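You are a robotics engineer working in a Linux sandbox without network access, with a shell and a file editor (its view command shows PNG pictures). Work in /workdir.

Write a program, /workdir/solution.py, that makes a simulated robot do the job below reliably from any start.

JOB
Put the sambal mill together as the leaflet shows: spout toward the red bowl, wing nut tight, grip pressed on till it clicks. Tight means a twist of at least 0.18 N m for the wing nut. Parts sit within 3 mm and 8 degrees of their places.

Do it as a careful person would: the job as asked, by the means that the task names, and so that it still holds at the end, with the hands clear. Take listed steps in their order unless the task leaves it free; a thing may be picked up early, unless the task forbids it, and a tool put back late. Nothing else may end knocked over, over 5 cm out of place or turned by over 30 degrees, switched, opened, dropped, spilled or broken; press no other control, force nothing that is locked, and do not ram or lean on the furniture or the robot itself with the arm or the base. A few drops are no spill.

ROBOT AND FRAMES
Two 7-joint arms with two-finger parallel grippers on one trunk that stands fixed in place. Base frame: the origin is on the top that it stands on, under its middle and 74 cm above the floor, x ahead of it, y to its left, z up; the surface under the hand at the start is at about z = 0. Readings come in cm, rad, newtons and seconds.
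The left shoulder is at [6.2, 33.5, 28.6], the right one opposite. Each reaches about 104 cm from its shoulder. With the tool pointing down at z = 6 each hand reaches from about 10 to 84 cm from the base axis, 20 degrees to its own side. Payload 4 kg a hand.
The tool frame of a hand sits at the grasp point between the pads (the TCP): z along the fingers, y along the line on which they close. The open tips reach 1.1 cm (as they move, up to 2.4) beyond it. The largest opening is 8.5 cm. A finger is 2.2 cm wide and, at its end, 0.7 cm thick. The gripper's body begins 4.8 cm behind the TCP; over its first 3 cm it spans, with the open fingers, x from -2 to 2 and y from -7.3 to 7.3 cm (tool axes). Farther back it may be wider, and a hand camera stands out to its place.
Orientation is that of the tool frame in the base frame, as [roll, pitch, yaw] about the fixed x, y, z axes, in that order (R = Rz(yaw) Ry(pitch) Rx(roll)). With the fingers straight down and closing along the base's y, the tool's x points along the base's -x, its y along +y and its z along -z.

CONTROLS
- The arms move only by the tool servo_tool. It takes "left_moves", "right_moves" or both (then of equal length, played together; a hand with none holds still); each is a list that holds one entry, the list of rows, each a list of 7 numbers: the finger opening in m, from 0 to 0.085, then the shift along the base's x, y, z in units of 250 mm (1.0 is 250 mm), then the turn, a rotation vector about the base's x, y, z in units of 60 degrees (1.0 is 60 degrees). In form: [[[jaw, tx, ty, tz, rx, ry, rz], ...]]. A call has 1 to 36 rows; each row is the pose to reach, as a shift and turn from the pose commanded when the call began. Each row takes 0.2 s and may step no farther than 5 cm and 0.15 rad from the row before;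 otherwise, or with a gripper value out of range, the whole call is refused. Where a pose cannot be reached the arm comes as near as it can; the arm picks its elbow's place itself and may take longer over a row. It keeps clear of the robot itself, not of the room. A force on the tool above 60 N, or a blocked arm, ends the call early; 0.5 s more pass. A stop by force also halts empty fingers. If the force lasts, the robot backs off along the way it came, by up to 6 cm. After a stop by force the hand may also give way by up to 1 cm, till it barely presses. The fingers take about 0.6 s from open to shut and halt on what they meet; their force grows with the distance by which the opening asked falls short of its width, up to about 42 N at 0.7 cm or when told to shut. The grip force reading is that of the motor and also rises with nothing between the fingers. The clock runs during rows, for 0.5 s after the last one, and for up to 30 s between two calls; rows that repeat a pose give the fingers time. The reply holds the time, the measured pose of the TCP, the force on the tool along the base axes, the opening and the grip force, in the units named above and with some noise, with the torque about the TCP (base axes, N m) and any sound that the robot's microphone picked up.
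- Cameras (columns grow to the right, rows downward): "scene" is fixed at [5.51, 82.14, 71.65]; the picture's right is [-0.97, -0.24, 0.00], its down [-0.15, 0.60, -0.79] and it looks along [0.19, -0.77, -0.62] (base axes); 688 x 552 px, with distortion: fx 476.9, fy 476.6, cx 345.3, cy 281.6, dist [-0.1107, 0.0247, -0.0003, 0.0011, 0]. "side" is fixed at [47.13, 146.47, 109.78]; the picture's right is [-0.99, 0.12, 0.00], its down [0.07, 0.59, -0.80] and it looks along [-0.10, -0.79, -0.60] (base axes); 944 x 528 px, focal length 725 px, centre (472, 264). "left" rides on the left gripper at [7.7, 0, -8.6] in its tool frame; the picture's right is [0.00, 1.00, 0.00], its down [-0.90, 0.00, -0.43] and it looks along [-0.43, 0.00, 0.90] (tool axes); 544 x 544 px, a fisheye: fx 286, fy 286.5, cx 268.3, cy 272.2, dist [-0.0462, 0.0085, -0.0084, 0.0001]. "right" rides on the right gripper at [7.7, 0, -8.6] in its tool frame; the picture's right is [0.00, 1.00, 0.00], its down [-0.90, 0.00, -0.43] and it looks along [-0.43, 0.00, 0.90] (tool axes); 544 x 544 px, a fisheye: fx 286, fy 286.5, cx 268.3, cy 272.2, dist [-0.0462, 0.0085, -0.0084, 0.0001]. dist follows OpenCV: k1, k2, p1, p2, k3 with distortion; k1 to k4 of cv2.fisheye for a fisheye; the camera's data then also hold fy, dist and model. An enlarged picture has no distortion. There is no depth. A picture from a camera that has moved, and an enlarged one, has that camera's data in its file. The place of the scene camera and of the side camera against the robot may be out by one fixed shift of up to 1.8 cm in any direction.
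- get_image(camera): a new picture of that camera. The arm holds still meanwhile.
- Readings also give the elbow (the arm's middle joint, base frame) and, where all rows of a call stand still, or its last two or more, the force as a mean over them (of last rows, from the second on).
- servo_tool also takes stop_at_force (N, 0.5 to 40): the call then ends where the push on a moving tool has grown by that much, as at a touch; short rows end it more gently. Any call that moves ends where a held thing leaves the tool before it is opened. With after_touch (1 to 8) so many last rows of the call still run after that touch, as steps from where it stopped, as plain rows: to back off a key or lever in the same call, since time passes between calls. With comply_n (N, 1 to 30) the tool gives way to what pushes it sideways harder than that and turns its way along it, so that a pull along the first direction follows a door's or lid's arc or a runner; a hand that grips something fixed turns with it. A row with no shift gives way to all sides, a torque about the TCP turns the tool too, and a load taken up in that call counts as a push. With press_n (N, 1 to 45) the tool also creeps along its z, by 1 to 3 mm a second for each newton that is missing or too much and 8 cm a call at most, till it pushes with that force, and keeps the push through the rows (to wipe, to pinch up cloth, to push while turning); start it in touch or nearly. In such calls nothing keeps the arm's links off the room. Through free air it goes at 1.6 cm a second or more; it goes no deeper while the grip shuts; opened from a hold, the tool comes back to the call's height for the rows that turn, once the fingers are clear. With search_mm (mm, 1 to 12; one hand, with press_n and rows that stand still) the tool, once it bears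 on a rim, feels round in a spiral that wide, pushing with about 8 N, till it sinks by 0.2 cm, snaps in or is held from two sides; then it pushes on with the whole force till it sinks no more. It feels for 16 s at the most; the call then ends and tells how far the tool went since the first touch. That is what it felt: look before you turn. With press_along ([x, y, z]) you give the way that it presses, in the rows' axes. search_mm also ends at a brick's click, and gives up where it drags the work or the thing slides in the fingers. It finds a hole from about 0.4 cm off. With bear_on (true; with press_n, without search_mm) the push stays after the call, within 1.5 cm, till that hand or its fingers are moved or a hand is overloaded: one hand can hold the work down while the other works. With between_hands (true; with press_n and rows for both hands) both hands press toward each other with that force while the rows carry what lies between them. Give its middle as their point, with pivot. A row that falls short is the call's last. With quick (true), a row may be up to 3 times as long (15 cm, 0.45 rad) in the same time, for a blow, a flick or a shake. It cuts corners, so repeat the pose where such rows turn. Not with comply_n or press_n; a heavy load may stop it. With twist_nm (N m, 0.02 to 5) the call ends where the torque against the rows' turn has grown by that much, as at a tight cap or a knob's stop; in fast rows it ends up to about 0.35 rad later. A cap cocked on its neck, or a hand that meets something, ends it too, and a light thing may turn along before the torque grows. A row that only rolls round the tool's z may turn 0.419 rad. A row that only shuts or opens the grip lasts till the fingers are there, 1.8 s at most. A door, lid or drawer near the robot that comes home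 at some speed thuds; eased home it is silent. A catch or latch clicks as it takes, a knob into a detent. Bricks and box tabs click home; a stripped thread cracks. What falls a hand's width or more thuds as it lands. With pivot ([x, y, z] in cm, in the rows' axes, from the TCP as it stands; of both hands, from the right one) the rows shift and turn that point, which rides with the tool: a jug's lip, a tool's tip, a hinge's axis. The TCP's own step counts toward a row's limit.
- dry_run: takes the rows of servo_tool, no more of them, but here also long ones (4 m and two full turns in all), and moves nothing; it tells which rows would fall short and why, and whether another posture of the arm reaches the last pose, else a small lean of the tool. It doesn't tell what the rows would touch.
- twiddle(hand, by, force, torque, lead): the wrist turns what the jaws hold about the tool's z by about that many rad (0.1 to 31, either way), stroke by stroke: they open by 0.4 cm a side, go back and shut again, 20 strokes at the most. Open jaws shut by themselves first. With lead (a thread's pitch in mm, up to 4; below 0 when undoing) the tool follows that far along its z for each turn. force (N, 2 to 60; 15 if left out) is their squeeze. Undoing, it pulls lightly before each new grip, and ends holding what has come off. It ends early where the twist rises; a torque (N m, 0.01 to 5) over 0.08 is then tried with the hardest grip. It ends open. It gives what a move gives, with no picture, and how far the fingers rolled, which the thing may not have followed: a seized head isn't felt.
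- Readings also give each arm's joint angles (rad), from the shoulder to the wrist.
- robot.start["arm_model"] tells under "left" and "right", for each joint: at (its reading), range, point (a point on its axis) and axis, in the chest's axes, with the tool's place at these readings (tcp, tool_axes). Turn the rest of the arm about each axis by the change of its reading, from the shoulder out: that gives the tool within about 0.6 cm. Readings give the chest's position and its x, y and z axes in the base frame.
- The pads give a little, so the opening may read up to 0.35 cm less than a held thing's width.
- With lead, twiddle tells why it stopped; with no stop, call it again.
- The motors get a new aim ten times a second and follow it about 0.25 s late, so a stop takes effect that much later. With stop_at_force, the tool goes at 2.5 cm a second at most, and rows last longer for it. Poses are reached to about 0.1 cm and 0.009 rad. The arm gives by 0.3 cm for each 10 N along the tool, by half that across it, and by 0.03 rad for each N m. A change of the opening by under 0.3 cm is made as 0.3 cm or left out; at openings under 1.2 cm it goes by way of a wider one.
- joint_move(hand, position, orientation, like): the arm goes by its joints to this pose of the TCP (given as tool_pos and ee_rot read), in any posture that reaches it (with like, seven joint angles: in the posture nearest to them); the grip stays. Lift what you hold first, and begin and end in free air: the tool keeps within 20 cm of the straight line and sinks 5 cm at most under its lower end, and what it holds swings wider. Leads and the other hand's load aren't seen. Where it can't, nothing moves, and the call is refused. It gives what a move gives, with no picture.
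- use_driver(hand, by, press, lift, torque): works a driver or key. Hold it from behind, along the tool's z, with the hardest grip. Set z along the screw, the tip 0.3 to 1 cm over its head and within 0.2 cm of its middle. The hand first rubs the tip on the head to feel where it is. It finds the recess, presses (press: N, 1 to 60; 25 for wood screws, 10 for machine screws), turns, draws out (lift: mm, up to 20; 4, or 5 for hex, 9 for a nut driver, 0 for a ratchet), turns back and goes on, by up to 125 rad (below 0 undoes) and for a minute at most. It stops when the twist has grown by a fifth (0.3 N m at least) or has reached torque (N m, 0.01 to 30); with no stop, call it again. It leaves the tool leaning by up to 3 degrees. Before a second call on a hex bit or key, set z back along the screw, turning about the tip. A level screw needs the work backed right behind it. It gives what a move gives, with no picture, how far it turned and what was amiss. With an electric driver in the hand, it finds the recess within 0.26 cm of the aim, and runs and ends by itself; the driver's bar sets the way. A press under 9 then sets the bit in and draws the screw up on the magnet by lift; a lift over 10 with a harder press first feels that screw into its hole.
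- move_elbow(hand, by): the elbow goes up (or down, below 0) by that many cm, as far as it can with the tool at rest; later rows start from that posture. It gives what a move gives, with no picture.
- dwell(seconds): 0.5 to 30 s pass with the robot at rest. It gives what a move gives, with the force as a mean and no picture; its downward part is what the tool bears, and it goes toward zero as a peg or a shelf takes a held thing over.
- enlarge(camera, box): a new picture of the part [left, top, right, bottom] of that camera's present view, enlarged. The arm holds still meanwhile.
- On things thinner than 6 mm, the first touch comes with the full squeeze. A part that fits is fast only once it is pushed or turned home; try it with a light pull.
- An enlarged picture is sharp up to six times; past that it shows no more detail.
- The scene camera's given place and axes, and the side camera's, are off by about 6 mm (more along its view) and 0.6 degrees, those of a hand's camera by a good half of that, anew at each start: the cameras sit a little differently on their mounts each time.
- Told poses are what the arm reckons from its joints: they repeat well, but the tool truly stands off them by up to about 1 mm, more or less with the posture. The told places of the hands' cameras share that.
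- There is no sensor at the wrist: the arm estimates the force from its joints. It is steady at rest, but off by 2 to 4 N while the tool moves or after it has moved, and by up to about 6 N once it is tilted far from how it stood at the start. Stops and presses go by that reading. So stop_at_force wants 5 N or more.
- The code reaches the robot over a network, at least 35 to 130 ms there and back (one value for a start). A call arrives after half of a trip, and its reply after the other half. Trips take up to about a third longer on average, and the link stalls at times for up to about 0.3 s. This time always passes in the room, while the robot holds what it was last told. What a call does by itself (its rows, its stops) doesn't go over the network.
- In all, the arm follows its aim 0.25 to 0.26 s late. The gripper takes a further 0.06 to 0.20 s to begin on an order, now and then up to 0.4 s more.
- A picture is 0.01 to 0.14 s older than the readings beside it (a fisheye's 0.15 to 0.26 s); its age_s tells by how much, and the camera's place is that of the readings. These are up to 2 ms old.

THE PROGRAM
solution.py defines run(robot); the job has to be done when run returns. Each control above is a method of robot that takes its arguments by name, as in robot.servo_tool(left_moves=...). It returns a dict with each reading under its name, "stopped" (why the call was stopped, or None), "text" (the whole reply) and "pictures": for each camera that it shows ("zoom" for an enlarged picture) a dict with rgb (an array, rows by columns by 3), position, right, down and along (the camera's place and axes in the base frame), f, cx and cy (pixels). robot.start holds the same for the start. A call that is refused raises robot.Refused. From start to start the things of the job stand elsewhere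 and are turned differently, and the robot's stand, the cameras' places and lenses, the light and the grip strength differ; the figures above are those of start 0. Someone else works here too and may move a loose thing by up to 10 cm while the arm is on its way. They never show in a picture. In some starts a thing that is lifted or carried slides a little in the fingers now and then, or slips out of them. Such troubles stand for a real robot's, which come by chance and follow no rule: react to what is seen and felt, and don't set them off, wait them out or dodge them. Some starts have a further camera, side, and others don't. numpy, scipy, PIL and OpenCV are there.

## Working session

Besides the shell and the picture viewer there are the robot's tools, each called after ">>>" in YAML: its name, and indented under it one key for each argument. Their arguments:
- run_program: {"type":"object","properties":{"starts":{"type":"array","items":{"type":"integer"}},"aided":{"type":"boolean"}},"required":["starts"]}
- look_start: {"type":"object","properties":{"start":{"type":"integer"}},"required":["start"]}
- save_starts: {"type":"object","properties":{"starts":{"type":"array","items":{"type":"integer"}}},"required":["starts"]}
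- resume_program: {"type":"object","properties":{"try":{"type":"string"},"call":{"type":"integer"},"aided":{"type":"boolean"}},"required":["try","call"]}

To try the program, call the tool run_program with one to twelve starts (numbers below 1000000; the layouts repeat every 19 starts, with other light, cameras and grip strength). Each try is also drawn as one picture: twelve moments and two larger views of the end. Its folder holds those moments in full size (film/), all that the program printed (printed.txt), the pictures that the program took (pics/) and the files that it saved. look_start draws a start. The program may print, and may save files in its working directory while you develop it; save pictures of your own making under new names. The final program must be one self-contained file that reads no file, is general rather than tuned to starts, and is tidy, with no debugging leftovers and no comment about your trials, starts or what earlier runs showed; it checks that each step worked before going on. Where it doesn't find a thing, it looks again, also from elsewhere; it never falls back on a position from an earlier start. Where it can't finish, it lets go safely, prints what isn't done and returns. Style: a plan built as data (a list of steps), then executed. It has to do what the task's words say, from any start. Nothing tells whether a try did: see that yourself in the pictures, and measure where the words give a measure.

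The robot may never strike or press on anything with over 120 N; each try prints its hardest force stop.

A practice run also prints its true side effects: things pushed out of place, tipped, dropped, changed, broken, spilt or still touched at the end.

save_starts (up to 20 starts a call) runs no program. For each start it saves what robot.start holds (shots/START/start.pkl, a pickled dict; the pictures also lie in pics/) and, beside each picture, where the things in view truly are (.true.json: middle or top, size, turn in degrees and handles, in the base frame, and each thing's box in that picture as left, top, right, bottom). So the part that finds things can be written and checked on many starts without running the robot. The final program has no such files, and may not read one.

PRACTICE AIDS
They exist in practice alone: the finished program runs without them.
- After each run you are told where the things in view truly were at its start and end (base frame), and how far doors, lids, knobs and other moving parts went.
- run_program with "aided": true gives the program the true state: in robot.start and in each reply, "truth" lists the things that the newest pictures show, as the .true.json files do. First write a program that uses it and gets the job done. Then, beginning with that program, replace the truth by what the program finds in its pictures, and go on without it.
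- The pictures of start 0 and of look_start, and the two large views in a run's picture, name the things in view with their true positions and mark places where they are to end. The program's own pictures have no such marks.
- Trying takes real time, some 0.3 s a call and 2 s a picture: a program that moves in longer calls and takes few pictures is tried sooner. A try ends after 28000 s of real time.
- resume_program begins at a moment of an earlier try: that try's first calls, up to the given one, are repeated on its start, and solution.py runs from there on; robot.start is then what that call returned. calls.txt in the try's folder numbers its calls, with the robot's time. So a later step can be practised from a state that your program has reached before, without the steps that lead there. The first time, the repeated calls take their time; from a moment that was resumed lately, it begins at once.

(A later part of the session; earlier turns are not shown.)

```bash
cd /workdir && cat src/50_views.py src/60_hand.py
```

```text
# ---------------------------------------------------------------- pictures

MOUNT = np.array([[0, -0.9026, -0.4305, 7.76], [1, 0, 0, 0], [0, -0.4305, 0.9026, -8.6], [0, 0, 0, 1]])


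class Lens:
    """A hand camera; fix is the correction to its told place, in its own axes."""

    def __init__(self, picture):
        self.data = {key: value for key, value in picture.items() if key != "rgb"}
        self.size = picture["rgb"].shape[1::-1]
        self.fix = np.eye(4)


def to_pixels(data, points):
    """Project points given in a camera's own axes."""
    x, y, z = np.moveaxis(points, -1, 0)
    if data.get("model") == "fisheye":
        off = np.maximum(np.hypot(x, y), 1e-9)
        angle = np.minimum(np.arctan2(off, z), 1.3)
        scale = angle * np.polyval(np.r_[data["dist"][::-1], 1], angle ** 2) / off
    else:
        scale = 1 / np.maximum(z, 1e-3)
    return np.stack([data["f"] * x * scale + data["cx"] - 0.5,
                     data.get("fy", data["f"]) * y * scale + data["cy"] - 0.5], -1)


def in_sight(eye, points, blockers):
    """Which points have none of the balls between them and the eye."""
    rays, centres = points - eye, blockers[:, :3] - eye
    nearest = unit(rays) @ centres.T
    depth = np.clip(nearest, 0, np.linalg.norm(rays, axis=1, keepdims=True) - 0.15)
    return ~np.any(np.sum(centres ** 2, axis=1) - 2 * depth * nearest + depth ** 2 < blockers[:, 3] ** 2, axis=1)


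class View:
    """One picture from a hand camera, with the balls that may stand in its way."""

    def __init__(self, picture, lens, opening, others=()):
        self.data, self.lens = picture, lens
        self.rgb = picture["rgb"].astype(np.float32)
        self.told = frame(picture["position"])
        self.told[:3, :3] = Rotation.from_matrix(
            np.array([picture["right"], picture["down"], picture["along"]]).T).as_matrix()
        self.tool = self.told @ inverse(MOUNT)
        own = np.vstack([finger_balls(opening), BODY_BALLS[:13]])
        self.blockers = np.vstack([carry(self.tool, own + (0, 0, 0, 0.06)), *others])
        self._slopes = {}

    @property
    def pose(self):
        return self.told @ self.lens.fix

    @property
    def eye(self):
        return self.pose[:3, 3]

    def project(self, points, fix=None):
        pose = self.pose if fix is None else self.told @ fix
        return to_pixels(self.data, (points - pose[:3, 3]) @ pose[:3, :3])

    def pixel_size(self, point):
        """The length that one pixel covers at a point."""
        across = unit(np.cross(point - self.eye, self.pose[:3, 1]))
        return 0.1 / np.linalg.norm(self.project(point + 0.1 * across) - self.project(point))

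    def frames(self, pixels, border=3):
        inside = np.all((pixels > border) & (pixels < np.array(self.rgb.shape[1::-1]) - 1 - border), axis=-1)
        if self.data.get("model") == "fisheye":
            inside &= np.hypot(pixels[..., 0] - self.data["cx"], pixels[..., 1] - self.data["cy"]) < self.data["f"]
        return inside

    def shows(self, points):
        """Which points are in the picture and not behind the robot."""
        return self.frames(self.project(points)) & in_sight(self.eye, points, self.blockers)

    def slopes(self, blur):
        """Colour gradients along columns and rows, scaled to read as the height of a step."""
        blur = round(max(blur, 1.0) * 2) / 2
        if blur not in self._slopes:
            smooth = cv2.GaussianBlur(self.rgb, (0, 0), blur) * float(2.5 * np.hypot(blur, 1) / 8)
            self._slopes[blur] = cv2.Sobel(smooth, cv2.CV_32F, 1, 0), cv2.Sobel(smooth, cv2.CV_32F, 0, 1)
        return self._slopes[blur]


def sample(image, pixels):
    flat = pixels.reshape(-1, 2).astype(np.float32)
    pad = -len(flat) % 1024
    flat = np.vstack([flat, np.zeros((pad, 2), np.float32)]).reshape(-1, 1024, 2)
    values = cv2.remap(image, flat, None, cv2.INTER_LINEAR, borderMode=cv2.BORDER_REPLICATE)
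    values = values.reshape((-1,) + image.shape[2:])
    return values[:len(values) - pad].reshape(pixels.shape[:-1] + image.shape[2:])


# ---------------------------------------------------------------- fitting models to pictures

def visible_edges(shape, pose, view, step, screens=()):
    """The model's edge points that the view should show, and their normals in the picture."""
    eye = apply(inverse(pose), view.eye)
    points, directions = shape.edge_points(eye, step)
    keep = view.shows(apply(pose, points))
    points, directions = points[keep], directions[keep]
    keep = ~shape.hides(points, eye)
    for other, place in screens:
        home = inverse(place)
        keep &= ~other.hides(apply(home @ pose, points), apply(home, view.eye))
    points, directions = points[keep], directions[keep]
    tangents = view.project(apply(pose, points + 0.01 * directions)) - view.project(apply(pose, points))
    return points, unit(tangents)[:, ::-1] * (1, -1)


def edge_strength(view, pixels, normals, blur):
    """How clearly an edge runs through each pixel across the given normal, from 0 to 1."""
    across, down = (sample(image, pixels) for image in view.slopes(blur))
    facing = np.sum((across * normals[..., :1] + down * normals[..., 1:]) ** 2, axis=-1)
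    askew = np.sum((across * normals[..., 1:] - down * normals[..., :1]) ** 2, axis=-1)
    return facing / (facing + 6 * askew + 14.0 ** 2)


def search(shape, pose, views, reach, turns=(0.0,), steps=8, screens=(), plane=None):
    """Slide and turn the model over a grid; give the best pose and its mean edge strength."""
    ticks = np.linspace(-reach, reach, 2 * steps + 1)
    slides = np.array(grid(ticks, ticks, [0])) @ (np.eye(3) if plane is None else plane)
    best = (0.0, pose)
    for turn in turns:
        turned = nudged(pose, np.r_[0, 0, 0, 0, 0, turn])
        total, count = np.zeros(len(slides)), 0
        for view in views:
            points, normals = visible_edges(shape, turned, view, max(0.25, reach / steps), screens)
            if len(points):
                points, normals = (column[::1 + len(column) // 160] for column in (points, normals))
                pixels = view.project(apply(turned, points) + slides[:, None])
                blur = 0.4 * reach / steps / view.pixel_size(pose[:3, 3])
                total += (edge_strength(view, pixels, normals, min(blur, 8)) * view.frames(pixels)).sum(axis=1)
                count += len(points)
        score = total.max() / max(count, 20)
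        if score > best[0]:
            best = (score, shifted(turned, slides[total.argmax()]))
    return best[1], best[0]


def edges_near(view, pixels, normals, reach):
    """For each point up to three edges along its normal: their offsets and weights."""
    offsets = np.arange(-reach - 1, reach + 2)
    tangents = normals[:, ::-1] * (1, -1)
    spots = (pixels[:, None, None] + normals[:, None, None] * offsets[:, None, None]
             + tangents[:, None, None] * np.array([-3, -1.5, 0, 1.5, 3])[:, None])
    across, down = (sample(image, spots).mean(axis=2) for image in view.slopes(1))
    height = np.linalg.norm(across * normals[:, None, :1] + down * normals[:, None, 1:], axis=-1)
    askew = np.linalg.norm(across * normals[:, None, 1:] - down * normals[:, None, :1], axis=-1)
    before, here, after = height[:, :-2], height[:, 1:-1], height[:, 2:]
    peak = (here >= before) & (here > after) & (here > 5) & (here > 2 * askew[:, 1:-1])
    place = offsets[1:-1] + 0.5 * (before - after) / np.minimum(before - 2 * here + after, -1e-6)
    order = np.argsort(-here * peak, axis=1)[:, :3]
    weight = peak * here ** 2 / (here ** 2 + 14.0 ** 2)
    return np.take_along_axis(place * peak, order, 1), np.take_along_axis(weight, order, 1)


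FLAT = (5, 5, 0, 0, 0, 0.5)
LENS_DOUBT = np.array([0.3, 0.3, 0.3, 0.006, 0.006, 0.006])


@dataclass
class Fit:
    pose: np.ndarray
    support: float        # the share of the model's visible edges that the pictures bear out
    spread: np.ndarray    # the doubt left in each of the six degrees of freedom


def refine(shape, pose, views, doubt=FLAT, slack=0.25, screens=(), lens=None):
    """Fit the pose to the edges in the views, and the lens's place too if one is given.

    doubt is how far the pose may be off in x, y, z and the three turns (0 holds it fixed).
    """
    doubts = np.r_[doubt, LENS_DOUBT * (lens is not None)]
    free = np.flatnonzero(doubts)
    state = np.zeros(12)
    first_fix = np.eye(4) if lens is None else lens.fix

    def placed(state):
        return nudged(pose, state[:6]), None if lens is None else nudged(first_fix, state[6:])

    for width in slack * np.array([1, 0.4, 0.15, 0]):
        current, fix = placed(state)
        if lens is not None:
            lens.fix = fix
        rows = []
        for view in views:
            size = view.pixel_size(current[:3, 3])
            points, normals = visible_edges(shape, current, view, max(0.08, 7 * size), screens)
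            if len(points) < 5:
                continue
            pixels = view.project(apply(current, points))
            spread = max(width / size / 2, 1.0)
            offsets, weights = edges_near(view, pixels, normals, int(2 * spread) + 2)
            slopes = []
            for k in free:
                moved, moved_fix = placed(state + 1e-4 * np.eye(12)[k])
                slopes.append(np.sum((view.project(apply(moved, points), moved_fix) - pixels) * normals, 1) / 1e-4)
            rows.append((np.array(slopes).T, offsets, weights, np.full((len(points), 1), spread)))
        if not rows:
            return Fit(pose, 0.0, np.array(doubt))
        slopes, offsets, weights, spread = (np.vstack(column) for column in zip(*rows))
        step = np.zeros(len(free))
        for shrink in (1, 1, 0.8, 0.8, 0.6, 0.6):
            misses = offsets - (slopes @ step)[:, None]
            noise = np.maximum(spread * shrink, 0.9)
            belief = weights * np.exp(-0.5 * (misses / noise) ** 2)
            belief = belief / (belief.sum(axis=1, keepdims=True) + 0.15) / noise ** 2
            normal = slopes.T @ (slopes * belief.sum(axis=1, keepdims=True)) + np.diag(doubts[free] ** -2)
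            step = np.linalg.solve(normal, slopes.T @ (belief * offsets).sum(axis=1) - state[free] / doubts[free] ** 2)
        state[free] += step
    current, fix = placed(state)
    if lens is not None:
        lens.fix = fix
    left = np.zeros(12)
    left[free] = np.sqrt(np.diag(np.linalg.inv(normal)))
    return Fit(current, float(np.mean(np.any((np.abs(misses) < 1.8) & (weights > 0.15), axis=1))), left[:6])


# ---------------------------------------------------------------- moving a hand

class Hand:
    """One arm with its gripper and camera."""

    def __init__(self, robot, side, readings):
        self.robot, self.side, self.readings = robot, side, readings
        self.arm = Arm(robot.start, side)
        self.lens = Lens(robot.start["pictures"][side])
        self.jaw = OPEN
        self.stopped = None
        self.other = None
        self.part = None          # what the fingers hold
        self.held = None          # its pose in the tool frame

    def read(self, name):
        return np.array(self.readings[f"{self.side}_{name}"], float)

    @property
    def pose(self):
        roll, pitch, yaw = self.read("ee_rot")
        return frame(self.read("tool_pos"), yaw, pitch, roll)

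    @property
    def joints(self):
        return self.read("joint angles")

    @property
    def width(self):
        return float(self.read("width"))

    @property
    def carried(self):
        """The balls that ride on the tool."""
        load = [carry(self.held, self.part.balls())] if self.part else []
        return np.vstack([hand_balls(self.width)] + load)

    def call(self, control, **arguments):
        reply = getattr(self.robot, control)(**arguments)
        self.readings.update(reply)
        self.stopped = reply["stopped"]
        return reply

    def play(self, steps, **options):
        """Run rows, each a shift (cm) and a turn (rad) from where the call begins."""
        rows = [[self.jaw / 100, *map(float, np.r_[step[:3] / 25, step[3:] / (60 * DEG)])] for step in steps]
        return self.call("servo_tool", **{f"{self.side}_moves": [rows]}, **options)

    def shift(self, step, pace=3.0, **options):
        """Go straight by a shift and turn, at pace cm a row; tell whether the whole way was gone."""
        step = np.r_[step, np.zeros(6 - len(step))]
        count = int(np.ceil(max(np.linalg.norm(step[:3]) / pace, np.linalg.norm(step[3:]) / 0.12, 1)))
        for done in range(0, count, 36):
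            self.play(np.arange(1, min(36, count - done) + 1)[:, None] * step / count, **options)
            if self.stopped:
                return False
        return True

    def go(self, goal, pace=3.0, **options):
        return self.shift(difference(self.pose, goal), pace, **options)

    def settle(self, goal):
        """Go to a pose and take out what the servo leaves over."""
        for _ in range(4):
            if not self.go(goal, 2.0):
                return False
            left = difference(self.pose, goal)
            if np.linalg.norm(left[:3]) < 0.04 and np.linalg.norm(left[3:]) < 0.004:
                break
        return np.linalg.norm(left[:3]) < 0.3

    def set_jaw(self, opening):
        self.jaw = float(np.clip(opening, 0, OPEN))
        self.play(np.zeros((2, 6)))

    def swing(self, joints, tool=None):
        """Go by the joints to a posture, or to a tool pose in the posture nearest to it."""
        tool = self.arm.posture(joints)[2] if tool is None else tool
        self.call("joint_move", hand=self.side, position=[float(v) for v in tool[:3, 3]],
                  orientation=[float(v) for v in Rotation.from_matrix(tool[:3, :3]).as_euler("xyz")],
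                  like=[float(v) for v in joints])

    def look(self, points=None):
        """The camera's whole view, or an enlarged one round the given points."""
        if points is None:
            picture = self.robot.get_image(camera=self.side)["pictures"][self.side]
        else:
            camera = self.pose @ MOUNT @ self.lens.fix
            pixels = to_pixels(self.lens.data, apply(inverse(camera), points))
            size = np.array(self.lens.size)
            half = np.clip(np.ptp(pixels, axis=0).max() / 2 + 4, size.min() / 12, size.min() / 2)
            middle = np.clip((pixels.min(axis=0) + pixels.max(axis=0)) / 2, half, size - half)
            window = [int(v) for v in np.r_[middle - half, middle + half]]
            picture = self.robot.enlarge(camera=self.side, box=window)["pictures"]["zoom"]
        return self.view(picture)

    def view(self, picture):
        return View(picture, self.lens, self.width, [self.blockers])

    @property
    def blockers(self):
        """The parts of the robot, other than this gripper, that may stand before its camera."""
        return np.vstack([self.other.arm.balls(self.other.joints, self.other.width),
                          self.arm.balls(self.joints, self.width)[:16], TRUNK_BALLS])
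```

```bash
cd /workdir && cat src/70_routes.py src/75_survey.py src/80_cell.py src/85_moves.py
```

```text
# ---------------------------------------------------------------- routes through free air

def leg_clearance(arm, start, goal, carried, obstacles):
    count = 3 + int(np.abs((goal - start) * (1, 1, 1, 1, 0.6, 0.6, 0.3)).max() / 0.03)
    return arm.clearance(along(start, goal, count), carried, obstacles).min()


def find_route(arm, start, goal, carried, obstacles):
    """Postures to pass through, the goal last, with straight joint moves between them."""
    ends = arm.clearance(np.array([start, goal]), carried, obstacles)
    stops = [start, goal]
    for joints in (start, goal):
        tool = arm.posture(joints)[2]
        outward = unit((tool[:3, 3] - arm.shoulder) * (1, 1, 0))
        stops += [arm.joints(shifted(tool, out * outward + rise * UP))
                  for rise in (0, 7, 15, 25, 35) for out in (0, 9)]
    for share in (0.25, 0.5, 0.75):
        between = start + share * (goal - start)
        for lift, bend in ((0.1, 1.3), (0.1, 1.7), (0.4, 1.0), (0.4, 1.5), (-0.2, 1.6), (0.0, 0.9)):
            stops.append(np.array([between[0], lift, 0, bend, 0, min(np.pi - lift - bend, 1.9), between[6]]))
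    stops = np.array(stops)
    room = arm.clearance(stops, carried, obstacles)
    usable = (room > 1.5) & (arm.slack(stops) > 0.03)
    usable[:2] = True
    stops, room = stops[usable], np.r_[ends, room[usable][2:]]
    cost = 0.3 + np.linalg.norm((stops[:, None] - stops) * (1, 1.5, 1, 1, 0.5, 0.5, 0.25), axis=-1)
    checked = set()
    while True:
        lengths, previous = csgraph.dijkstra(cost, indices=0, return_predecessors=True)
        if not np.isfinite(lengths[1]):
            return None
        path = [1]
        while path[0] != 0:
            path.insert(0, previous[path[0]])
        for a, b in zip(path, path[1:]):
            if (a, b) not in checked:
                checked.add((a, b))
                if leg_clearance(arm, stops[a], stops[b], carried, obstacles) < min(2.5, min(room[a], room[b]) - 0.3):
                    cost[a, b] = np.inf
                    break
        else:
            return list(stops[path[1:]])


def rate_moves(arm, tools, carried, close, others):
    """Judge straight moves, each a row of tool poses: give the first joints and a merit, above 0 if it can be done.

    The hand may come close to some obstacles; it should keep away from the others.
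    """
    best, merit = np.zeros((len(tools), 7)), np.zeros(len(tools))
    for swivel in (0, 0.3, -0.3, 0.65, -0.65):
        joints = arm.joints(tools, swivel)
        miss = np.linalg.norm(arm.posture(joints)[2][..., :3, 3] - tools[..., :3, 3], axis=-1).max(axis=1)
        jump = np.abs(np.diff(joints, axis=1, prepend=joints[:, :1])).max(axis=(1, 2))
        slack = arm.slack(joints).min(axis=1)
        worth = np.flatnonzero((miss < 0.05) & (jump < 1.0) & (slack > 0.07) & (merit < 2.6 - abs(swivel)))
        if not len(worth):
            continue
        touch, room = (arm.clearance(joints[worth], carried, group).min(axis=1) for group in (close, others))
        score = 1 + np.minimum(room / 2.5, 1) + np.minimum(slack[worth] / 0.35, 1) - abs(swivel)
        better = (touch > 0.05) & (room > 0.3) & (score > merit[worth])
        best[worth[better]], merit[worth[better]] = joints[worth[better], 0], score[better]
    return best, merit


def viewpoints(target, azimuths, elevations, distances, aims=(0, 15, -15)):
    """Tool poses from which the camera looks at the target, off its axis by one of the aims."""
    poses = []
    for azimuth, elevation, distance, aim in itertools.product(azimuths, elevations, distances, aims):
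        tool = pointing_down((0, 0, 0), azimuth, (64.5 - elevation + aim) * DEG)
        eye = target + distance * frame(yaw=azimuth, pitch=-elevation * DEG)[:3, 0]
        poses.append(shifted(tool, eye - (tool @ MOUNT)[:3, 3]))
    return np.array(poses)


# ---------------------------------------------------------------- finding things on the table
# A tint is (log red/green, log blue/green, log green) less that of the table, so shadows hardly matter.

CELL = 0.5
TABLE_TOP = ((-37, -62), (45, 62))     # its corners in the mill's frame
TUB_HEIGHT = 8.0
FLOOR_PLAN = np.stack(np.meshgrid(np.arange(-45, 85, CELL), np.arange(-80, 80, CELL), 0.0, indexing="ij"), -1)[:, :, 0]


def tints(view, height):
    """The tint over the floor plan at some height, NaN where the view shows nothing."""
    logs = np.log(cv2.GaussianBlur(view.rgb, (0, 0), 1.2) + 6)
    points = FLOOR_PLAN + height * UP
    found = sample(logs - logs[..., 1:2] * np.float32([1, 0, 1]), view.project(points))[..., [0, 2, 1]]
    found[~view.shows(points.reshape(-1, 3)).reshape(points.shape[:2])] = np.nan
    near = np.linalg.norm(points - (15, 0, 0), axis=-1) < 42
    return found - np.nanmedian(found[near], axis=0)


def is_green(tint):
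    return (tint[..., 0] < -0.2) & (tint[..., 1] < 0.12)


def is_red(tint):
    return (tint[..., 0] > 0.5) & (tint[..., 1] < 0.3)


def densest(mask, size):
    """The middle of the square of that size that the mask fills best, and how well it does."""
    filled = cv2.GaussianBlur(cv2.blur(mask.astype(np.float32), (int(size / CELL) | 1,) * 2), (0, 0), 2)
    return FLOOR_PLAN[np.unravel_index(filled.argmax(), filled.shape)], filled.max()


def find_mill(views):
    """The poses of the mill and of the bowl beside it, or None."""
    plans = np.array([tints(view, 2.0) for view in views])
    seen = np.maximum(np.isfinite(plans[..., 0]).sum(axis=0), 1)
    mill, green = densest(is_green(plans).sum(axis=0) / seen, 12)
    bowl, red = densest(is_red(plans).sum(axis=0) / seen * (np.linalg.norm(FLOOR_PLAN - mill, axis=-1) < 24), 8)
    if min(green, red) < 0.4:
        return None
    guess = frame(mill, np.arctan2(*(bowl - mill)[1::-1]) - np.pi / 2)
    guess = search(MILL.shape, guess, views, 3.0, np.arange(-30, 31, 5) * DEG)[0]
    return refine(MILL.shape, guess, views, slack=0.8).pose, frame(bowl)


def find_leaflet(views, mill):
    """The leaflet stands somewhere behind the mill and faces it."""
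    found = [search(LEAFLET.shape, mill @ frame((20, y, 0)), views, 8, np.arange(-24, 25, 3) * DEG, 10)
             for y in (-16, 0, 16)]
    return refine(LEAFLET.shape, max(found, key=lambda one: one[1])[0], views, slack=1.2)


def find_tubs(views, bowl):
    """Obstacles for the tubs, known by their large red or purple lids."""
    plans = np.array([tints(view, TUB_HEIGHT) for view in views])
    lids = (plans[..., 0] > 0.3).sum(axis=0) > 0.6 * np.isfinite(plans[..., 0]).sum(axis=0)
    labels, count = ndimage.label(lids & (np.linalg.norm(FLOOR_PLAN - bowl[:3, 3], axis=-1) > 8))
    patches = [FLOOR_PLAN[labels == k + 1][:, :2].astype(np.float32) for k in range(count)]
    return [box(frame((*middle, 0), turn * DEG), (-long / 2 - 0.7, -wide / 2 - 0.7, 0), (long / 2 + 0.7, wide / 2 + 0.7, TUB_HEIGHT))
            for middle, (long, wide), turn in (cv2.minAreaRect(patch) for patch in patches if len(patch) * CELL ** 2 > 60)]


def room_round(mill, leaflet):
    """The walls behind and beside the table that the mill is bolted to, and the leaflet's stand."""
    sheet = leaflet @ frame(pitch=29.5 * DEG)
    return [wall(apply(mill, (TABLE_TOP[1][0], 0, 0)), -mill[:3, 0]), wall(apply(mill, (0, -79, 0)), mill[:3, 1]),
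            box(sheet, (-0.3, -21.5, -2), (4, 21.5, 31)), box(leaflet, (10, -21.5, 0), (20, 21.5, 18))]


# ---------------------------------------------------------------- the two hands and what they know

TABLE = wall(np.zeros(3), UP)
AROUND = np.arange(24) * 15 * DEG


class Cell:
    """The robot's hands, and where everything round them is."""

    def __init__(self, robot):
        self.robot = robot
        readings = dict(robot.start)
        self.hands = [Hand(robot, side, readings) for side in ("left", "right")]
        self.hands[0].other, self.hands[1].other = self.hands[::-1]
        self.fixtures = list(TRUNK)
        self.places = {}
        self.mounted = [MILL]

    def obstacles(self, things):
        return [obstacle for thing in things if thing in self.places for obstacle in thing.obstacles(self.places[thing])]

    def surroundings(self, without=()):
        return self.fixtures + self.obstacles(thing for thing in self.places if thing not in without)

    def screens(self, thing):
        """The shapes that may hide the thing's edges."""
        found = [(other.shape, pose) for other, pose in self.places.items() if other is not thing
                 and (thing not in self.places or np.linalg.norm(pose[:2, 3] - self.places[thing][:2, 3]) < 16)]
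        return found + [(hand.part.shape, hand.pose @ hand.held) for hand in self.hands if hand.part not in (None, thing)]

    def travel(self, hand, joints):
        """Take a hand through free air to a posture."""
        if np.abs(joints - hand.joints).max() < 0.01:
            return
        obstacles = [TABLE] + self.surroundings() + hand.other.arm.obstacles(hand.other.joints)
        route = find_route(hand.arm, hand.joints, joints, hand.carried, obstacles)
        if route is None:
            raise Trouble(f"the {hand.side} arm has no free way")
        for posture in route:
            try:
                hand.swing(posture)
            except self.robot.Refused as refusal:
                raise Trouble(f"the {hand.side} arm could not move: {refusal}") from None
            if hand.stopped:
                raise Trouble(f"the {hand.side} arm was stopped: {hand.stopped}")

    def park(self, hand):
        """Take a hand high up and to its own side."""
        side = np.sign(hand.arm.shoulder[1])
        tools = np.array([[pointing_down(hand.arm.shoulder * (1, 1, 0) + frame(yaw=side * turn * DEG)[:3, 0] * 32 + 42 * UP,
                                         side * turn * DEG)] for turn in (25, 0, 50)])
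        joints, merit = rate_moves(hand.arm, tools, hand.carried, [TABLE], [padded(o, 4) for o in self.surroundings()])
        self.travel(hand, joints[np.argmax(merit - np.arange(len(merit)) * 0.3)])

    def take_view(self, hand, tools, merits, avoid=()):
        """Go to the best of some viewpoints that can be reached."""
        obstacles = self.surroundings() + hand.other.arm.obstacles(hand.other.joints) + list(avoid)
        order = np.argsort(-merits)
        for first in range(0, len(order), 60):
            some = order[first:first + 60]
            joints, merit = rate_moves(hand.arm, tools[some, None], hand.carried, [padded(TABLE, 4)],
                                       [padded(obstacle, 2) for obstacle in obstacles])
            for k in np.argsort(-merit - merits[some])[:8]:
                if merit[k] > 0:
                    try:
                        self.travel(hand, joints[k])
                    except Trouble:
                        continue
                    hand.call("dwell", seconds=0.5)
                    return
        raise Trouble(f"the {hand.side} camera finds no place to look from")

    def calibrate(self, hand):
        """Find where the camera truly sits on the hand, from three views of the mill; give the whole views."""
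        mill, close, wide = self.places[MILL], [], []
        towards = np.arctan2(*(mill[1::-1, 3] - hand.arm.shoulder[1::-1]))
        for turn, elevation in ((-100, 50), (0, 75), (100, 50)):
            turns = np.array([0, 15, -15, 30, -30, 50, -50])
            tools = viewpoints(apply(mill, (0, 0, 9)), towards + (turn + turns) * DEG,
                               (elevation, elevation + 12), (27, 34), [0])
            self.take_view(hand, tools, -0.1 * np.arange(len(tools)))
            close.append(hand.look(apply(mill, MILL.outline())))
            wide.append(hand.look())
        for slack in (1.2, 0.3):
            fit = refine(MILL.shape, mill, close, slack=slack, lens=hand.lens)
            mill = fit.pose
        if fit.support < 0.55:
            raise Trouble("the mill base does not look as it should")
        self.places[MILL] = mill
        return wide

    def explore(self, wanted):
        """Look from a new place at as many of the wanted floor points as may be."""
        spots = wanted[::1 + len(wanted) // 300]
        crowd = np.sum(np.linalg.norm(spots[:, None] - spots, axis=-1) < 15, axis=1)
        target = spots[np.linalg.norm(spots - spots[crowd.argmax()], axis=1) < 15].mean(axis=0)
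        tools = viewpoints(target, AROUND[::2], (85, 65), (42, 52), [0])
        for hand in sorted(self.hands, key=lambda hand: np.linalg.norm(hand.arm.shoulder - target)):
            self.park(hand.other)
            fixed = np.vstack([hand.blockers[:-len(TRUNK_BALLS) - 9], TRUNK_BALLS])
            merits = []
            for camera in tools @ MOUNT:
                rays = unit(spots - camera[:3, 3]) @ camera[:3, :3]
                merits.append(np.sum((rays[:, 2] > 0.75) & (rays[:, 1] < 0.1) & in_sight(camera[:3, 3], spots, fixed)))
            try:
                self.take_view(hand, tools, 5 * np.array(merits) / max(max(merits), 1))
            except Trouble:
                continue
            return hand.look()
        return None


# ---------------------------------------------------------------- picking parts up

BACK_OFF = 9.0
SPARE, LOOSE = 1.5, 0.8       # how much wider than the part the jaws open, to take it and to leave it


@dataclass
class Transfer:
    """A way to take a part from where it is to a goal."""
    hand: Hand
    hold: np.ndarray      # the tool in the part's frame
    start: np.ndarray     # the joints just short of the part
    goal: np.ndarray      # the part's pose at the end


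def backed(tools, distance):
    return tools @ frame((0, 0, -distance))


def plan_transfer(cell, part, goals, rise, onto):
    """The best hand, hold and goal; the part comes down on its goal from rise above, close to the things in onto."""
    place, carried = cell.places[part], hand_balls(part.width + SPARE)
    costs, holds = (np.array(column) for column in zip(*part.holds))
    tools = place @ holds
    picks = np.stack([backed(tools, BACK_OFF), backed(tools, BACK_OFF / 2), tools, shifted(tools, BACK_OFF * UP)], 1)
    under = [thing for thing in cell.places if thing is PEG_BOARD and part in (SPACER, WASHER)
             or thing in cell.mounted and np.linalg.norm(place[:2, 3] - cell.places[MILL][:2, 3]) < 1]
    best = (0.0, None)
    for hand in cell.hands:
        starts, merit = rate_moves(hand.arm, picks, carried, [TABLE] + cell.obstacles(under),
                                   cell.surroundings([part] + under) + [hand.other.arm.column])
        merit = (merit > 0) * (merit + 1 - costs)
        for k in np.argsort(-merit):
            if merit[k] <= 0 or merit[k] + 3 <= best[0] + 0.15:
                break
            tools = goals @ holds[k]
            puts = np.stack([shifted(tools, rise * UP), shifted(tools, rise / 2 * UP), tools, backed(tools, BACK_OFF)], 1)
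            ends = rate_moves(hand.arm, puts, hand_balls(part.width + LOOSE), [TABLE] + cell.obstacles(onto),
                              cell.surroundings([part] + onto) + [hand.other.arm.column])[1]
            if ends.max() > 0 and merit[k] + ends.max() > best[0]:
                best = (merit[k] + ends.max(), Transfer(hand, holds[k], starts[k], goals[ends.argmax()]))
    return best[1]
```

```bash
cd /workdir && cat dev/common.py dev/offline.py dev/t_plan.py dev/r_survey.py dev/r_exp.py dev/e1.py dev/e2.py dev/mont.py; ls; ls runs runs/011 runs/010/* | head -60
```

```text
import pickle, time
np.set_printoptions(precision=2,suppress=True,linewidth=170)
def true_pose(t):
    y=t['yaw']*DEG; c=np.array([*t['centre'][:2],t['foot_top_z'][0]]); d=np.array([np.cos(y),np.sin(y),0])
    if t['name']=='spouted pan': return frame(c+1.73*d,y+np.pi)
    if t['name']=='crank': return frame(c-4.8*d,y)
    return frame(c,y)
def fill_from_truth(cell,T):
    b=T['sambal bowl']; yaw=(b['yaw']-180)*DEG
    mill=frame((*b['centre'][:2],0),yaw)@frame((0,-11.5,0)); cell.places[MILL]=mill; cell.places[BOWL]=frame((*b['centre'][:2],0))
    for p in PARTS:
        if p.name in T: cell.places[p]=true_pose(T[p.name])
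    if SPACER in cell.places and WASHER in cell.places:
        a,b=cell.places[SPACER][:3,3],cell.places[WASHER][:3,3]; cell.places[PEG_BOARD]=frame((a+b)/2*(1,1,0),np.arctan2(*(b-a)[1::-1]))
    cell.fixtures+=[wall(apply(mill,(45.,0,0)),-mill[:3,0]),wall(apply(mill,(0,-80.,0)),mill[:3,1])]+[box(mill@frame((16,y,0)),(-11,-8,0),(11,8,8)) for y in(50,-50)]
    t=T['leaflet']; s=np.array(t['size']); lf=frame(t['centre'],t['yaw']*DEG)
    cell.fixtures+=[box(lf,(-21,-9.65+k*4,-13.3),(21,9.65,-13.3+min(26.5,(k+1)*8))) for k in range(4)]
import glob,json,sys
for f in sorted(glob.glob('/workdir/src/*.py')): exec(open(f).read())
exec(open('/workdir/dev/common.py').read())
class FakeRobot:
    class Refused(Exception): pass
    def __init__(s,n): s.start=pickle.load(open(f'/workdir/shots/{n}/start.pkl','rb'))
def truth_of(n):
    T={}
    for f in glob.glob(f'/workdir/shots/{n}/pics/*.true.json'):
        for t in json.load(open(f))['things']: T[t['name']]=t
    return T
exec(open('/workdir/dev/offline.py').read())
SEATS={PAN:5.5,LOWER_BURR:5.86,SPACER:9.35,UPPER_BURR:9.16,HOPPER:10.76,CRANK:16.96,WASHER:18.56,NUT:19.46,GRIP:17.96}
for n in map(int,sys.argv[1:]):
    cell=Cell(FakeRobot(n)); T=truth_of(n)
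    if 'sambal bowl' not in T: print(n,'no bowl'); continue
    fill_from_truth(cell,T); mill=cell.places[MILL]; out=[]
    for p in PARTS:
        t=time.time()
        base=mill@frame((0,-10 if p is GRIP else 0,SEATS[p]),-np.pi/2 if p is CRANK else np.pi/2)
        goals=np.array([base@frame(yaw=a) for a in p.turns()])
        if p in cell.places:
            tr=plan_transfer(cell,p,goals,23-SEATS[p],list(cell.mounted))
            out.append(f'{p.name[:7]}:'+(f'{tr.hand.side[0]}{np.arccos(-tr.hold[2,2])/DEG:.0f}' if tr else 'NONE')+f'({time.time()-t:.0f}s)')
        else: out.append(p.name[:7]+':?')
        cell.places[p]=goals[0]; cell.mounted.append(p)
    print(n,*out,flush=True)
class Spy:
    def __init__(s,r): s._r=r; s.T={t['name']:t for t in r.start.get('truth',[])}; s.start=r.start; s.Refused=r.Refused
    def __getattr__(s,n):
        f=getattr(s._r,n)
        def g(**k):
            x=f(**k)
            for t in x.get('truth') or []: s.T[t['name']]=t
            return x
        return g
def run(robot):
    robot=Spy(robot); c=Cell(robot); t0=time.process_time()
    views=[h.view(robot.start['pictures'][h.side]) for h in c.hands]
    c.places[MILL],c.places[BOWL]=find_mill(views); lf=find_leaflet(views,c.places[MILL])
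    c.fixtures+=room_round(c.places[MILL],lf.pose)+[padded(TABLE,9)]
    try:
        for h in c.hands:
            c.park(h.other); w=c.calibrate(h); views+=w
            d=difference(np.eye(4),h.lens.fix); print(h.side,d[:3],d[3:]/DEG,c.places[MILL][:2,3],round(yaw_of(c.places[MILL])/DEG,2),h.readings['clock'])
        P=FLOOR_PLAN.reshape(-1,3); q=apply(inverse(c.places[MILL]),P)[:,:2]
        P=P[np.all((q>np.array(TABLE_TOP[0])+2)&(q<(22,58)) &(q>(-99,-58)),axis=1)][::3]
        P=P[np.min([o(P) for o in TRUNK+[h.arm.column for h in c.hands]],axis=0)>2]
        def good(v): return v.shows(P)&(np.linalg.norm(P-v.eye,axis=1)<v.eye[2]*1.6)
        cover=sum(good(v)*1 for v in views)
        for k in range(3):
            print('uncovered',(cover<1).mean().round(3),(cover<2).mean().round(3))
            if (cover<2).sum()<10: break
            v=c.explore(P[cover<2])
            if v is None: print('no view'); break
            views.append(v); cover+=good(v)
    except Trouble as e: print('TROUBLE',e)
    print('clock',c.hands[0].readings['clock'],'cpu',round(time.process_time()-t0))
    pickle.dump(dict(views=[(v.data,v.lens is c.hands[1].lens,v.blockers) for v in views],fix=[h.lens.fix for h in c.hands],mill=c.places[MILL],leaflet=lf.pose,truth=robot.T),open('set.pkl','wb'))
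class Spy:
    def __init__(s,r): s._r=r; s.T={t['name']:t for t in r.start.get('truth',[])}; s.start=r.start; s.Refused=r.Refused; s.n=0
    def __getattr__(s,n):
        f=getattr(s._r,n)
        def g(**k):
            x=f(**k); s.n+=1
            for t in x.get('truth') or []: s.T[t['name']]=t
            return x
        return g
LOG=open('log.txt','w')
def log(*a): print(*a,file=LOG,flush=True)
def state(h,tag):
    r=h.readings; snd=[l for l in r['text'].split('\n') if 'ound' in l or 'lick' in l or 'thud' in l or 'heard' in l]
    log(f'[{h.robot.n} {r["clock"]:.0f}s] {tag}',h.pose[:3,3],'F',h.read('wrist_force').round(1),'M',h.read('moment'),'w',h.width,h.stopped or '',*snd)
NP=[0]
def dump(tag,views,items):
    ims=[]
    for v in views:
        im=np.clip((v.rgb/255.)**.7*255,0,255).astype(np.uint8).copy()
        for k,(th,pose) in enumerate(items):
            pts,_=visible_edges(th.shape,pose,v,max(0.05,9*v.pixel_size(pose[:3,3])),[(t.shape,p) for t,p in items if t is not th])
            if len(pts):
                for u in v.project(apply(pose,pts)): cv2.circle(im,(int(u[0]*16),int(u[1]*16)),18,((255,255,0),(0,255,255),(255,0,255))[k%3],-1,cv2.LINE_AA,4)
        ims.append(cv2.resize(im,(600,600),interpolation=cv2.INTER_AREA))
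    NP[0]+=1; cv2.imwrite(f'ov{NP[0]:02d}_{tag}.jpg',np.hstack(ims)[...,::-1])
def fmt(d): return f'{d[:3]} {d[3:]/DEG}'
def fetch(c,part,tr):
    h=tr.hand; c.park(h.other); h.set_jaw(part.width+SPARE); c.travel(h,tr.start); h.call('dwell',seconds=.5)
    old=c.places[part]; v=h.look(apply(old,part.outline()*1.15))
    yd=.1 if part.period else 0
    f=refine(part.shape,old,[v],(1,1,0,0,0,yd),0.5,c.screens(part)); log(part.name,h.side,'pre',fmt(difference(old,f.pose)),round(f.support,2)); dump('pre',[v],[(part,f.pose)])
    tool=f.pose@tr.hold
    h.settle(backed(tool,2.5)); h.go(tool,0.4,stop_at_force=8); state(h,'down'); log('  err',fmt(difference(h.pose,tool)))
    h.set_jaw(part.width-0.8); state(h,'closed')
    h.part,h.held=part,inverse(h.pose)@f.pose; del c.places[part]
    h.shift([0,0,1.5],0.5); state(h,'lifting'); h.shift([0,0,7.5],2); state(h,'lifted')
def vantage(c,h,focus,postures):
    w=h.other; own=unit((h.pose@MOUNT)[:3,3]-focus.mean(0))
    tools=viewpoints(focus.mean(0),AROUND,(25,40),(28,38,50)); eyes=(tools@MOUNT)[:,:3,3]; rays=eyes-focus.mean(0)
    bl=np.vstack([h.arm.balls(h.joints,h.width),TRUNK_BALLS])
    seen=np.array([in_sight(e,focus,bl).mean() for e in eyes])
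    m=5*seen*np.linalg.norm(np.cross(unit(rays*(1,1,0)),unit(own*(1,1,0))),axis=1)-np.linalg.norm(rays,axis=1)/25
    c.take_view(w,tools,m,[o for q in postures for o in h.arm.obstacles(q)])
    log('  watcher at',(w.pose@MOUNT)[:3,3]-focus.mean(0))
def watch(c,h,base,point,tag):
    part=h.part; guess=h.pose@h.held
    focus=np.vstack([apply(guess,part.outline()),point+1.5*np.r_[np.eye(3),-np.eye(3)]])
    views=[k.look(focus) for k in (h,h.other)]
    for v in views:
        f=refine(base.shape,c.places[base],[v],(.12,.12,.12,0,0,0),0.3,c.screens(base)); s=c.places[base][:3,3]-f.pose[:3,3]; v.told=shifted(v.told,s); log('  view shift',s,round(f.support,2),f.spread[:3])
    scr=[(t.shape,c.places[t]) for t in c.mounted]
    f=refine(part.shape,guess,views,(.3,.3,.3,.04,.04,.04 if part.period else 0),0.4,scr)
    log('  held',fmt(difference(guess,f.pose)),round(f.support,2),'sd',fmt(f.spread))
    dump(tag,views,[(part,f.pose),(base,c.places[base])]+[(t,c.places[t]) for t in c.mounted if t is not base and t is not MILL][-2:])
    h.held=inverse(h.pose)@f.pose
def bring(c,part,goals,base,top):
    rise=top+1.5-goals[0][2,3]
    tr=plan_transfer(c,part,goals,rise,list(c.mounted)); h=tr.hand
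    fetch(c,part,tr); return h,tr.goal,present(c,h,tr.goal,base,top)
def present(c,h,goal,base,top):
    rise=top+1.5-goal[2,3]; part=h.part
    tool=goal@inverse(h.held); path=np.array([shifted(tool,rise*k*UP) for k in(1,.5,0)])
    q,m=rate_moves(h.arm,path[None],hand_balls(part.width),[TABLE],c.surroundings(c.mounted))
    c.travel(h,q[0]); state(h,'hover')
    point=np.r_[goal[:2,3],top]
    vantage(c,h,np.vstack([apply(h.pose@h.held,part.outline()),point+np.c_[np.zeros((16,2)),np.linspace(-2,0.2,16)]]),h.arm.joints(path))
    watch(c,h,base,point,'hover')
    h.settle(at(h,goal,top+0.5)); watch(c,h,base,point,'near'); h.settle(at(h,goal,top+0.3)); state(h,'aligned')
def at(h,goal,z): return shifted(goal,(z-goal[2,3])*UP)@inverse(h.held)
def height(h): return round((h.pose@h.held)[2,3],2)
def down(h,z,pace,f=7):
    ok=h.shift([0,0,z-height(h)],pace,stop_at_force=f); state(h,f'down to {z}: {height(h)}'); return ok
def release(c,h,pose):
    part=h.part; h.set_jaw(part.width+LOOSE); state(h,'opened'); h.part=None; c.places[part]=pose; c.mounted.append(part)
    h.go(backed(h.pose,9),2); 
    views=[k.look(apply(pose,part.outline()*1.2)) for k in(h,h.other)]
    f=refine(part.shape,pose,views,(.3,.3,.5,.03,.03,.1 if part.period else 0),.6,c.screens(part)); c.places[part]=f.pose
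    log('  seated',fmt(difference(pose,f.pose)),round(f.support,2),'TRUTH',h.robot.T[part.name]); dump('seated',views,[(part,f.pose)])
    pickle.dump(dict(n=h.robot.n,places={t.name:p for t,p in c.places.items()},mounted=[t.name for t in c.mounted]),open(f'state_{part.name[:5]}.pkl','wb'))
def setup(robot):
    robot=Spy(robot); c=Cell(robot); fill_from_truth(c,robot.T)
    for h in c.hands: c.park(h.other); c.calibrate(h); log(h.side,fmt(difference(np.eye(4),h.lens.fix)))
    return c
def goals_of(c,part,z,yaw=0,xy=(0,0)): return np.array([c.places[MILL]@frame((*xy,z),yaw+a) for a in part.turns()])
def run(robot):
    c=setup(robot)
    h,g,_=bring(c,PAN,goals_of(c,PAN,5.5,np.pi/2),MILL,SPINDLE_TOP)
    down(h,19,.2); down(h,8.8,.5); watch(c,h,MILL,np.r_[g[:2,3],8],'boss'); h.settle(at(h,g,8.5)); down(h,7.2,.1); down(h,5.55,.15)
    release(c,h,g)
    h,g,_=bring(c,LOWER_BURR,goals_of(c,LOWER_BURR,5.86),MILL,SPINDLE_TOP)
    down(h,19,.1); down(h,17,.2); down(h,8.6,.5); down(h,5.9,.1,6)
    watch(c,h,MILL,np.r_[g[:2,3],8],'boss')
    if height(h)>6.5:
        pv=[float(v) for v in (h.pose@h.held)[:3,3]-h.pose[:3,3]]
        for k,a in enumerate((10,10,10,-30,-10,-10,-10)):
            n=abs(a)//2
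            h.play([np.r_[0,0,0,0,0,a*DEG*(i+1)/n] for i in range(n)],pivot=pv,press_n=4,press_along=[0,0,-1]); state(h,f'turn {a}: {height(h)}')
            if k==0: log(h.readings['text'])
            if height(h)<7.5: break
        down(h,5.9,.1,6)
    release(c,h,g)
    h,g,_=bring(c,SPACER,goals_of(c,SPACER,9.35),MILL,SPINDLE_TOP)
    down(h,19.5,.1); down(h,9.35,.5)
    release(c,h,shifted(g,(0,0,8.56-9.35)))
def run(robot):
    robot=Spy(robot); c=Cell(robot); fill_from_truth(c,robot.T); h=c.hands[0]; c.park(h.other)
    np.set_printoptions(precision=3)
    for yaw,lean in ((0.3,39),(1.57,0)):
        c.travel(h,h.arm.joints(pointing_down((30,14,27),yaw,lean*DEG))); cmd=h.arm.posture(h.arm.joints(pointing_down((30,14,27),yaw,lean*DEG)))[2]
        def mv(d,pace=3,**k):
            nonlocal cmd
            d=np.r_[d,np.zeros(6-len(d))]; h.shift(d,pace,**k); cmd=nudged(cmd,d); e=difference(cmd,h.pose); log(np.round(d[:3],2),pace,'err',np.round(e[:3]*100).astype(int),np.round(e[3:]*1000).astype(int),h.read('wrist_force'))
        mv([0,0,0]); mv([0,0,0]); mv([0,0,-1],.5); mv([0,0,-.5],.1); mv([0,0,-.5],.1,stop_at_force=7)
        for k in range(3): mv([.05,0,0])
        for k in range(3): mv([-.05,0,0])
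        for k in range(2): mv([.05,0,-.3],.1)
        for k in range(2): mv([-.05,0,-.3],.1)
        for k in range(2): mv([0,.05,-.3],.1)
        mv([0,0,-4],.5); mv([0,0,-4],.5); mv([0,0,-1],.1); mv([0,0,1],.5); mv([0,0,-.3],.1)
import sys
from PIL import Image, ImageDraw
out=sys.argv[1]; cols=int(sys.argv[2]); sz=int(sys.argv[3]); fs=sys.argv[4:]
rows=(len(fs)+cols-1)//cols
W=Image.new('RGB',(cols*sz,rows*sz))
for n,f in enumerate(fs):
    im=Image.open(f).convert('RGB'); s=sz/max(im.size); im=im.resize((int(im.size[0]*s),int(im.size[1]*s)),Image.LANCZOS)
    ImageDraw.Draw(im).text((3,3),'/'.join(f.split('/')[-3:]).replace('/pics','').replace('.png','')[-30:],fill=(255,255,0))
    W.paste(im,((n%cols)*sz,(n//cols)*sz))
W.save(out)
dev
pics
runs
shots
solution.py
src
start0
surv
runs:
002_start1
003_start1
004_start1
005_start0
006_start0
007_start0
007_start9
008_start1
008_start10
008_start2
008_start3
008_start4
008_start5
008_start6
008_start7
008_start8
009_start11
009_start12
009_start13
009_start14
009_start15
009_start16
009_start17
009_start18
010_start0
011_start0ls: cannot access 'runs/011': No such file or directory
ls: cannot access 'runs/010/*': No such file or directory
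```

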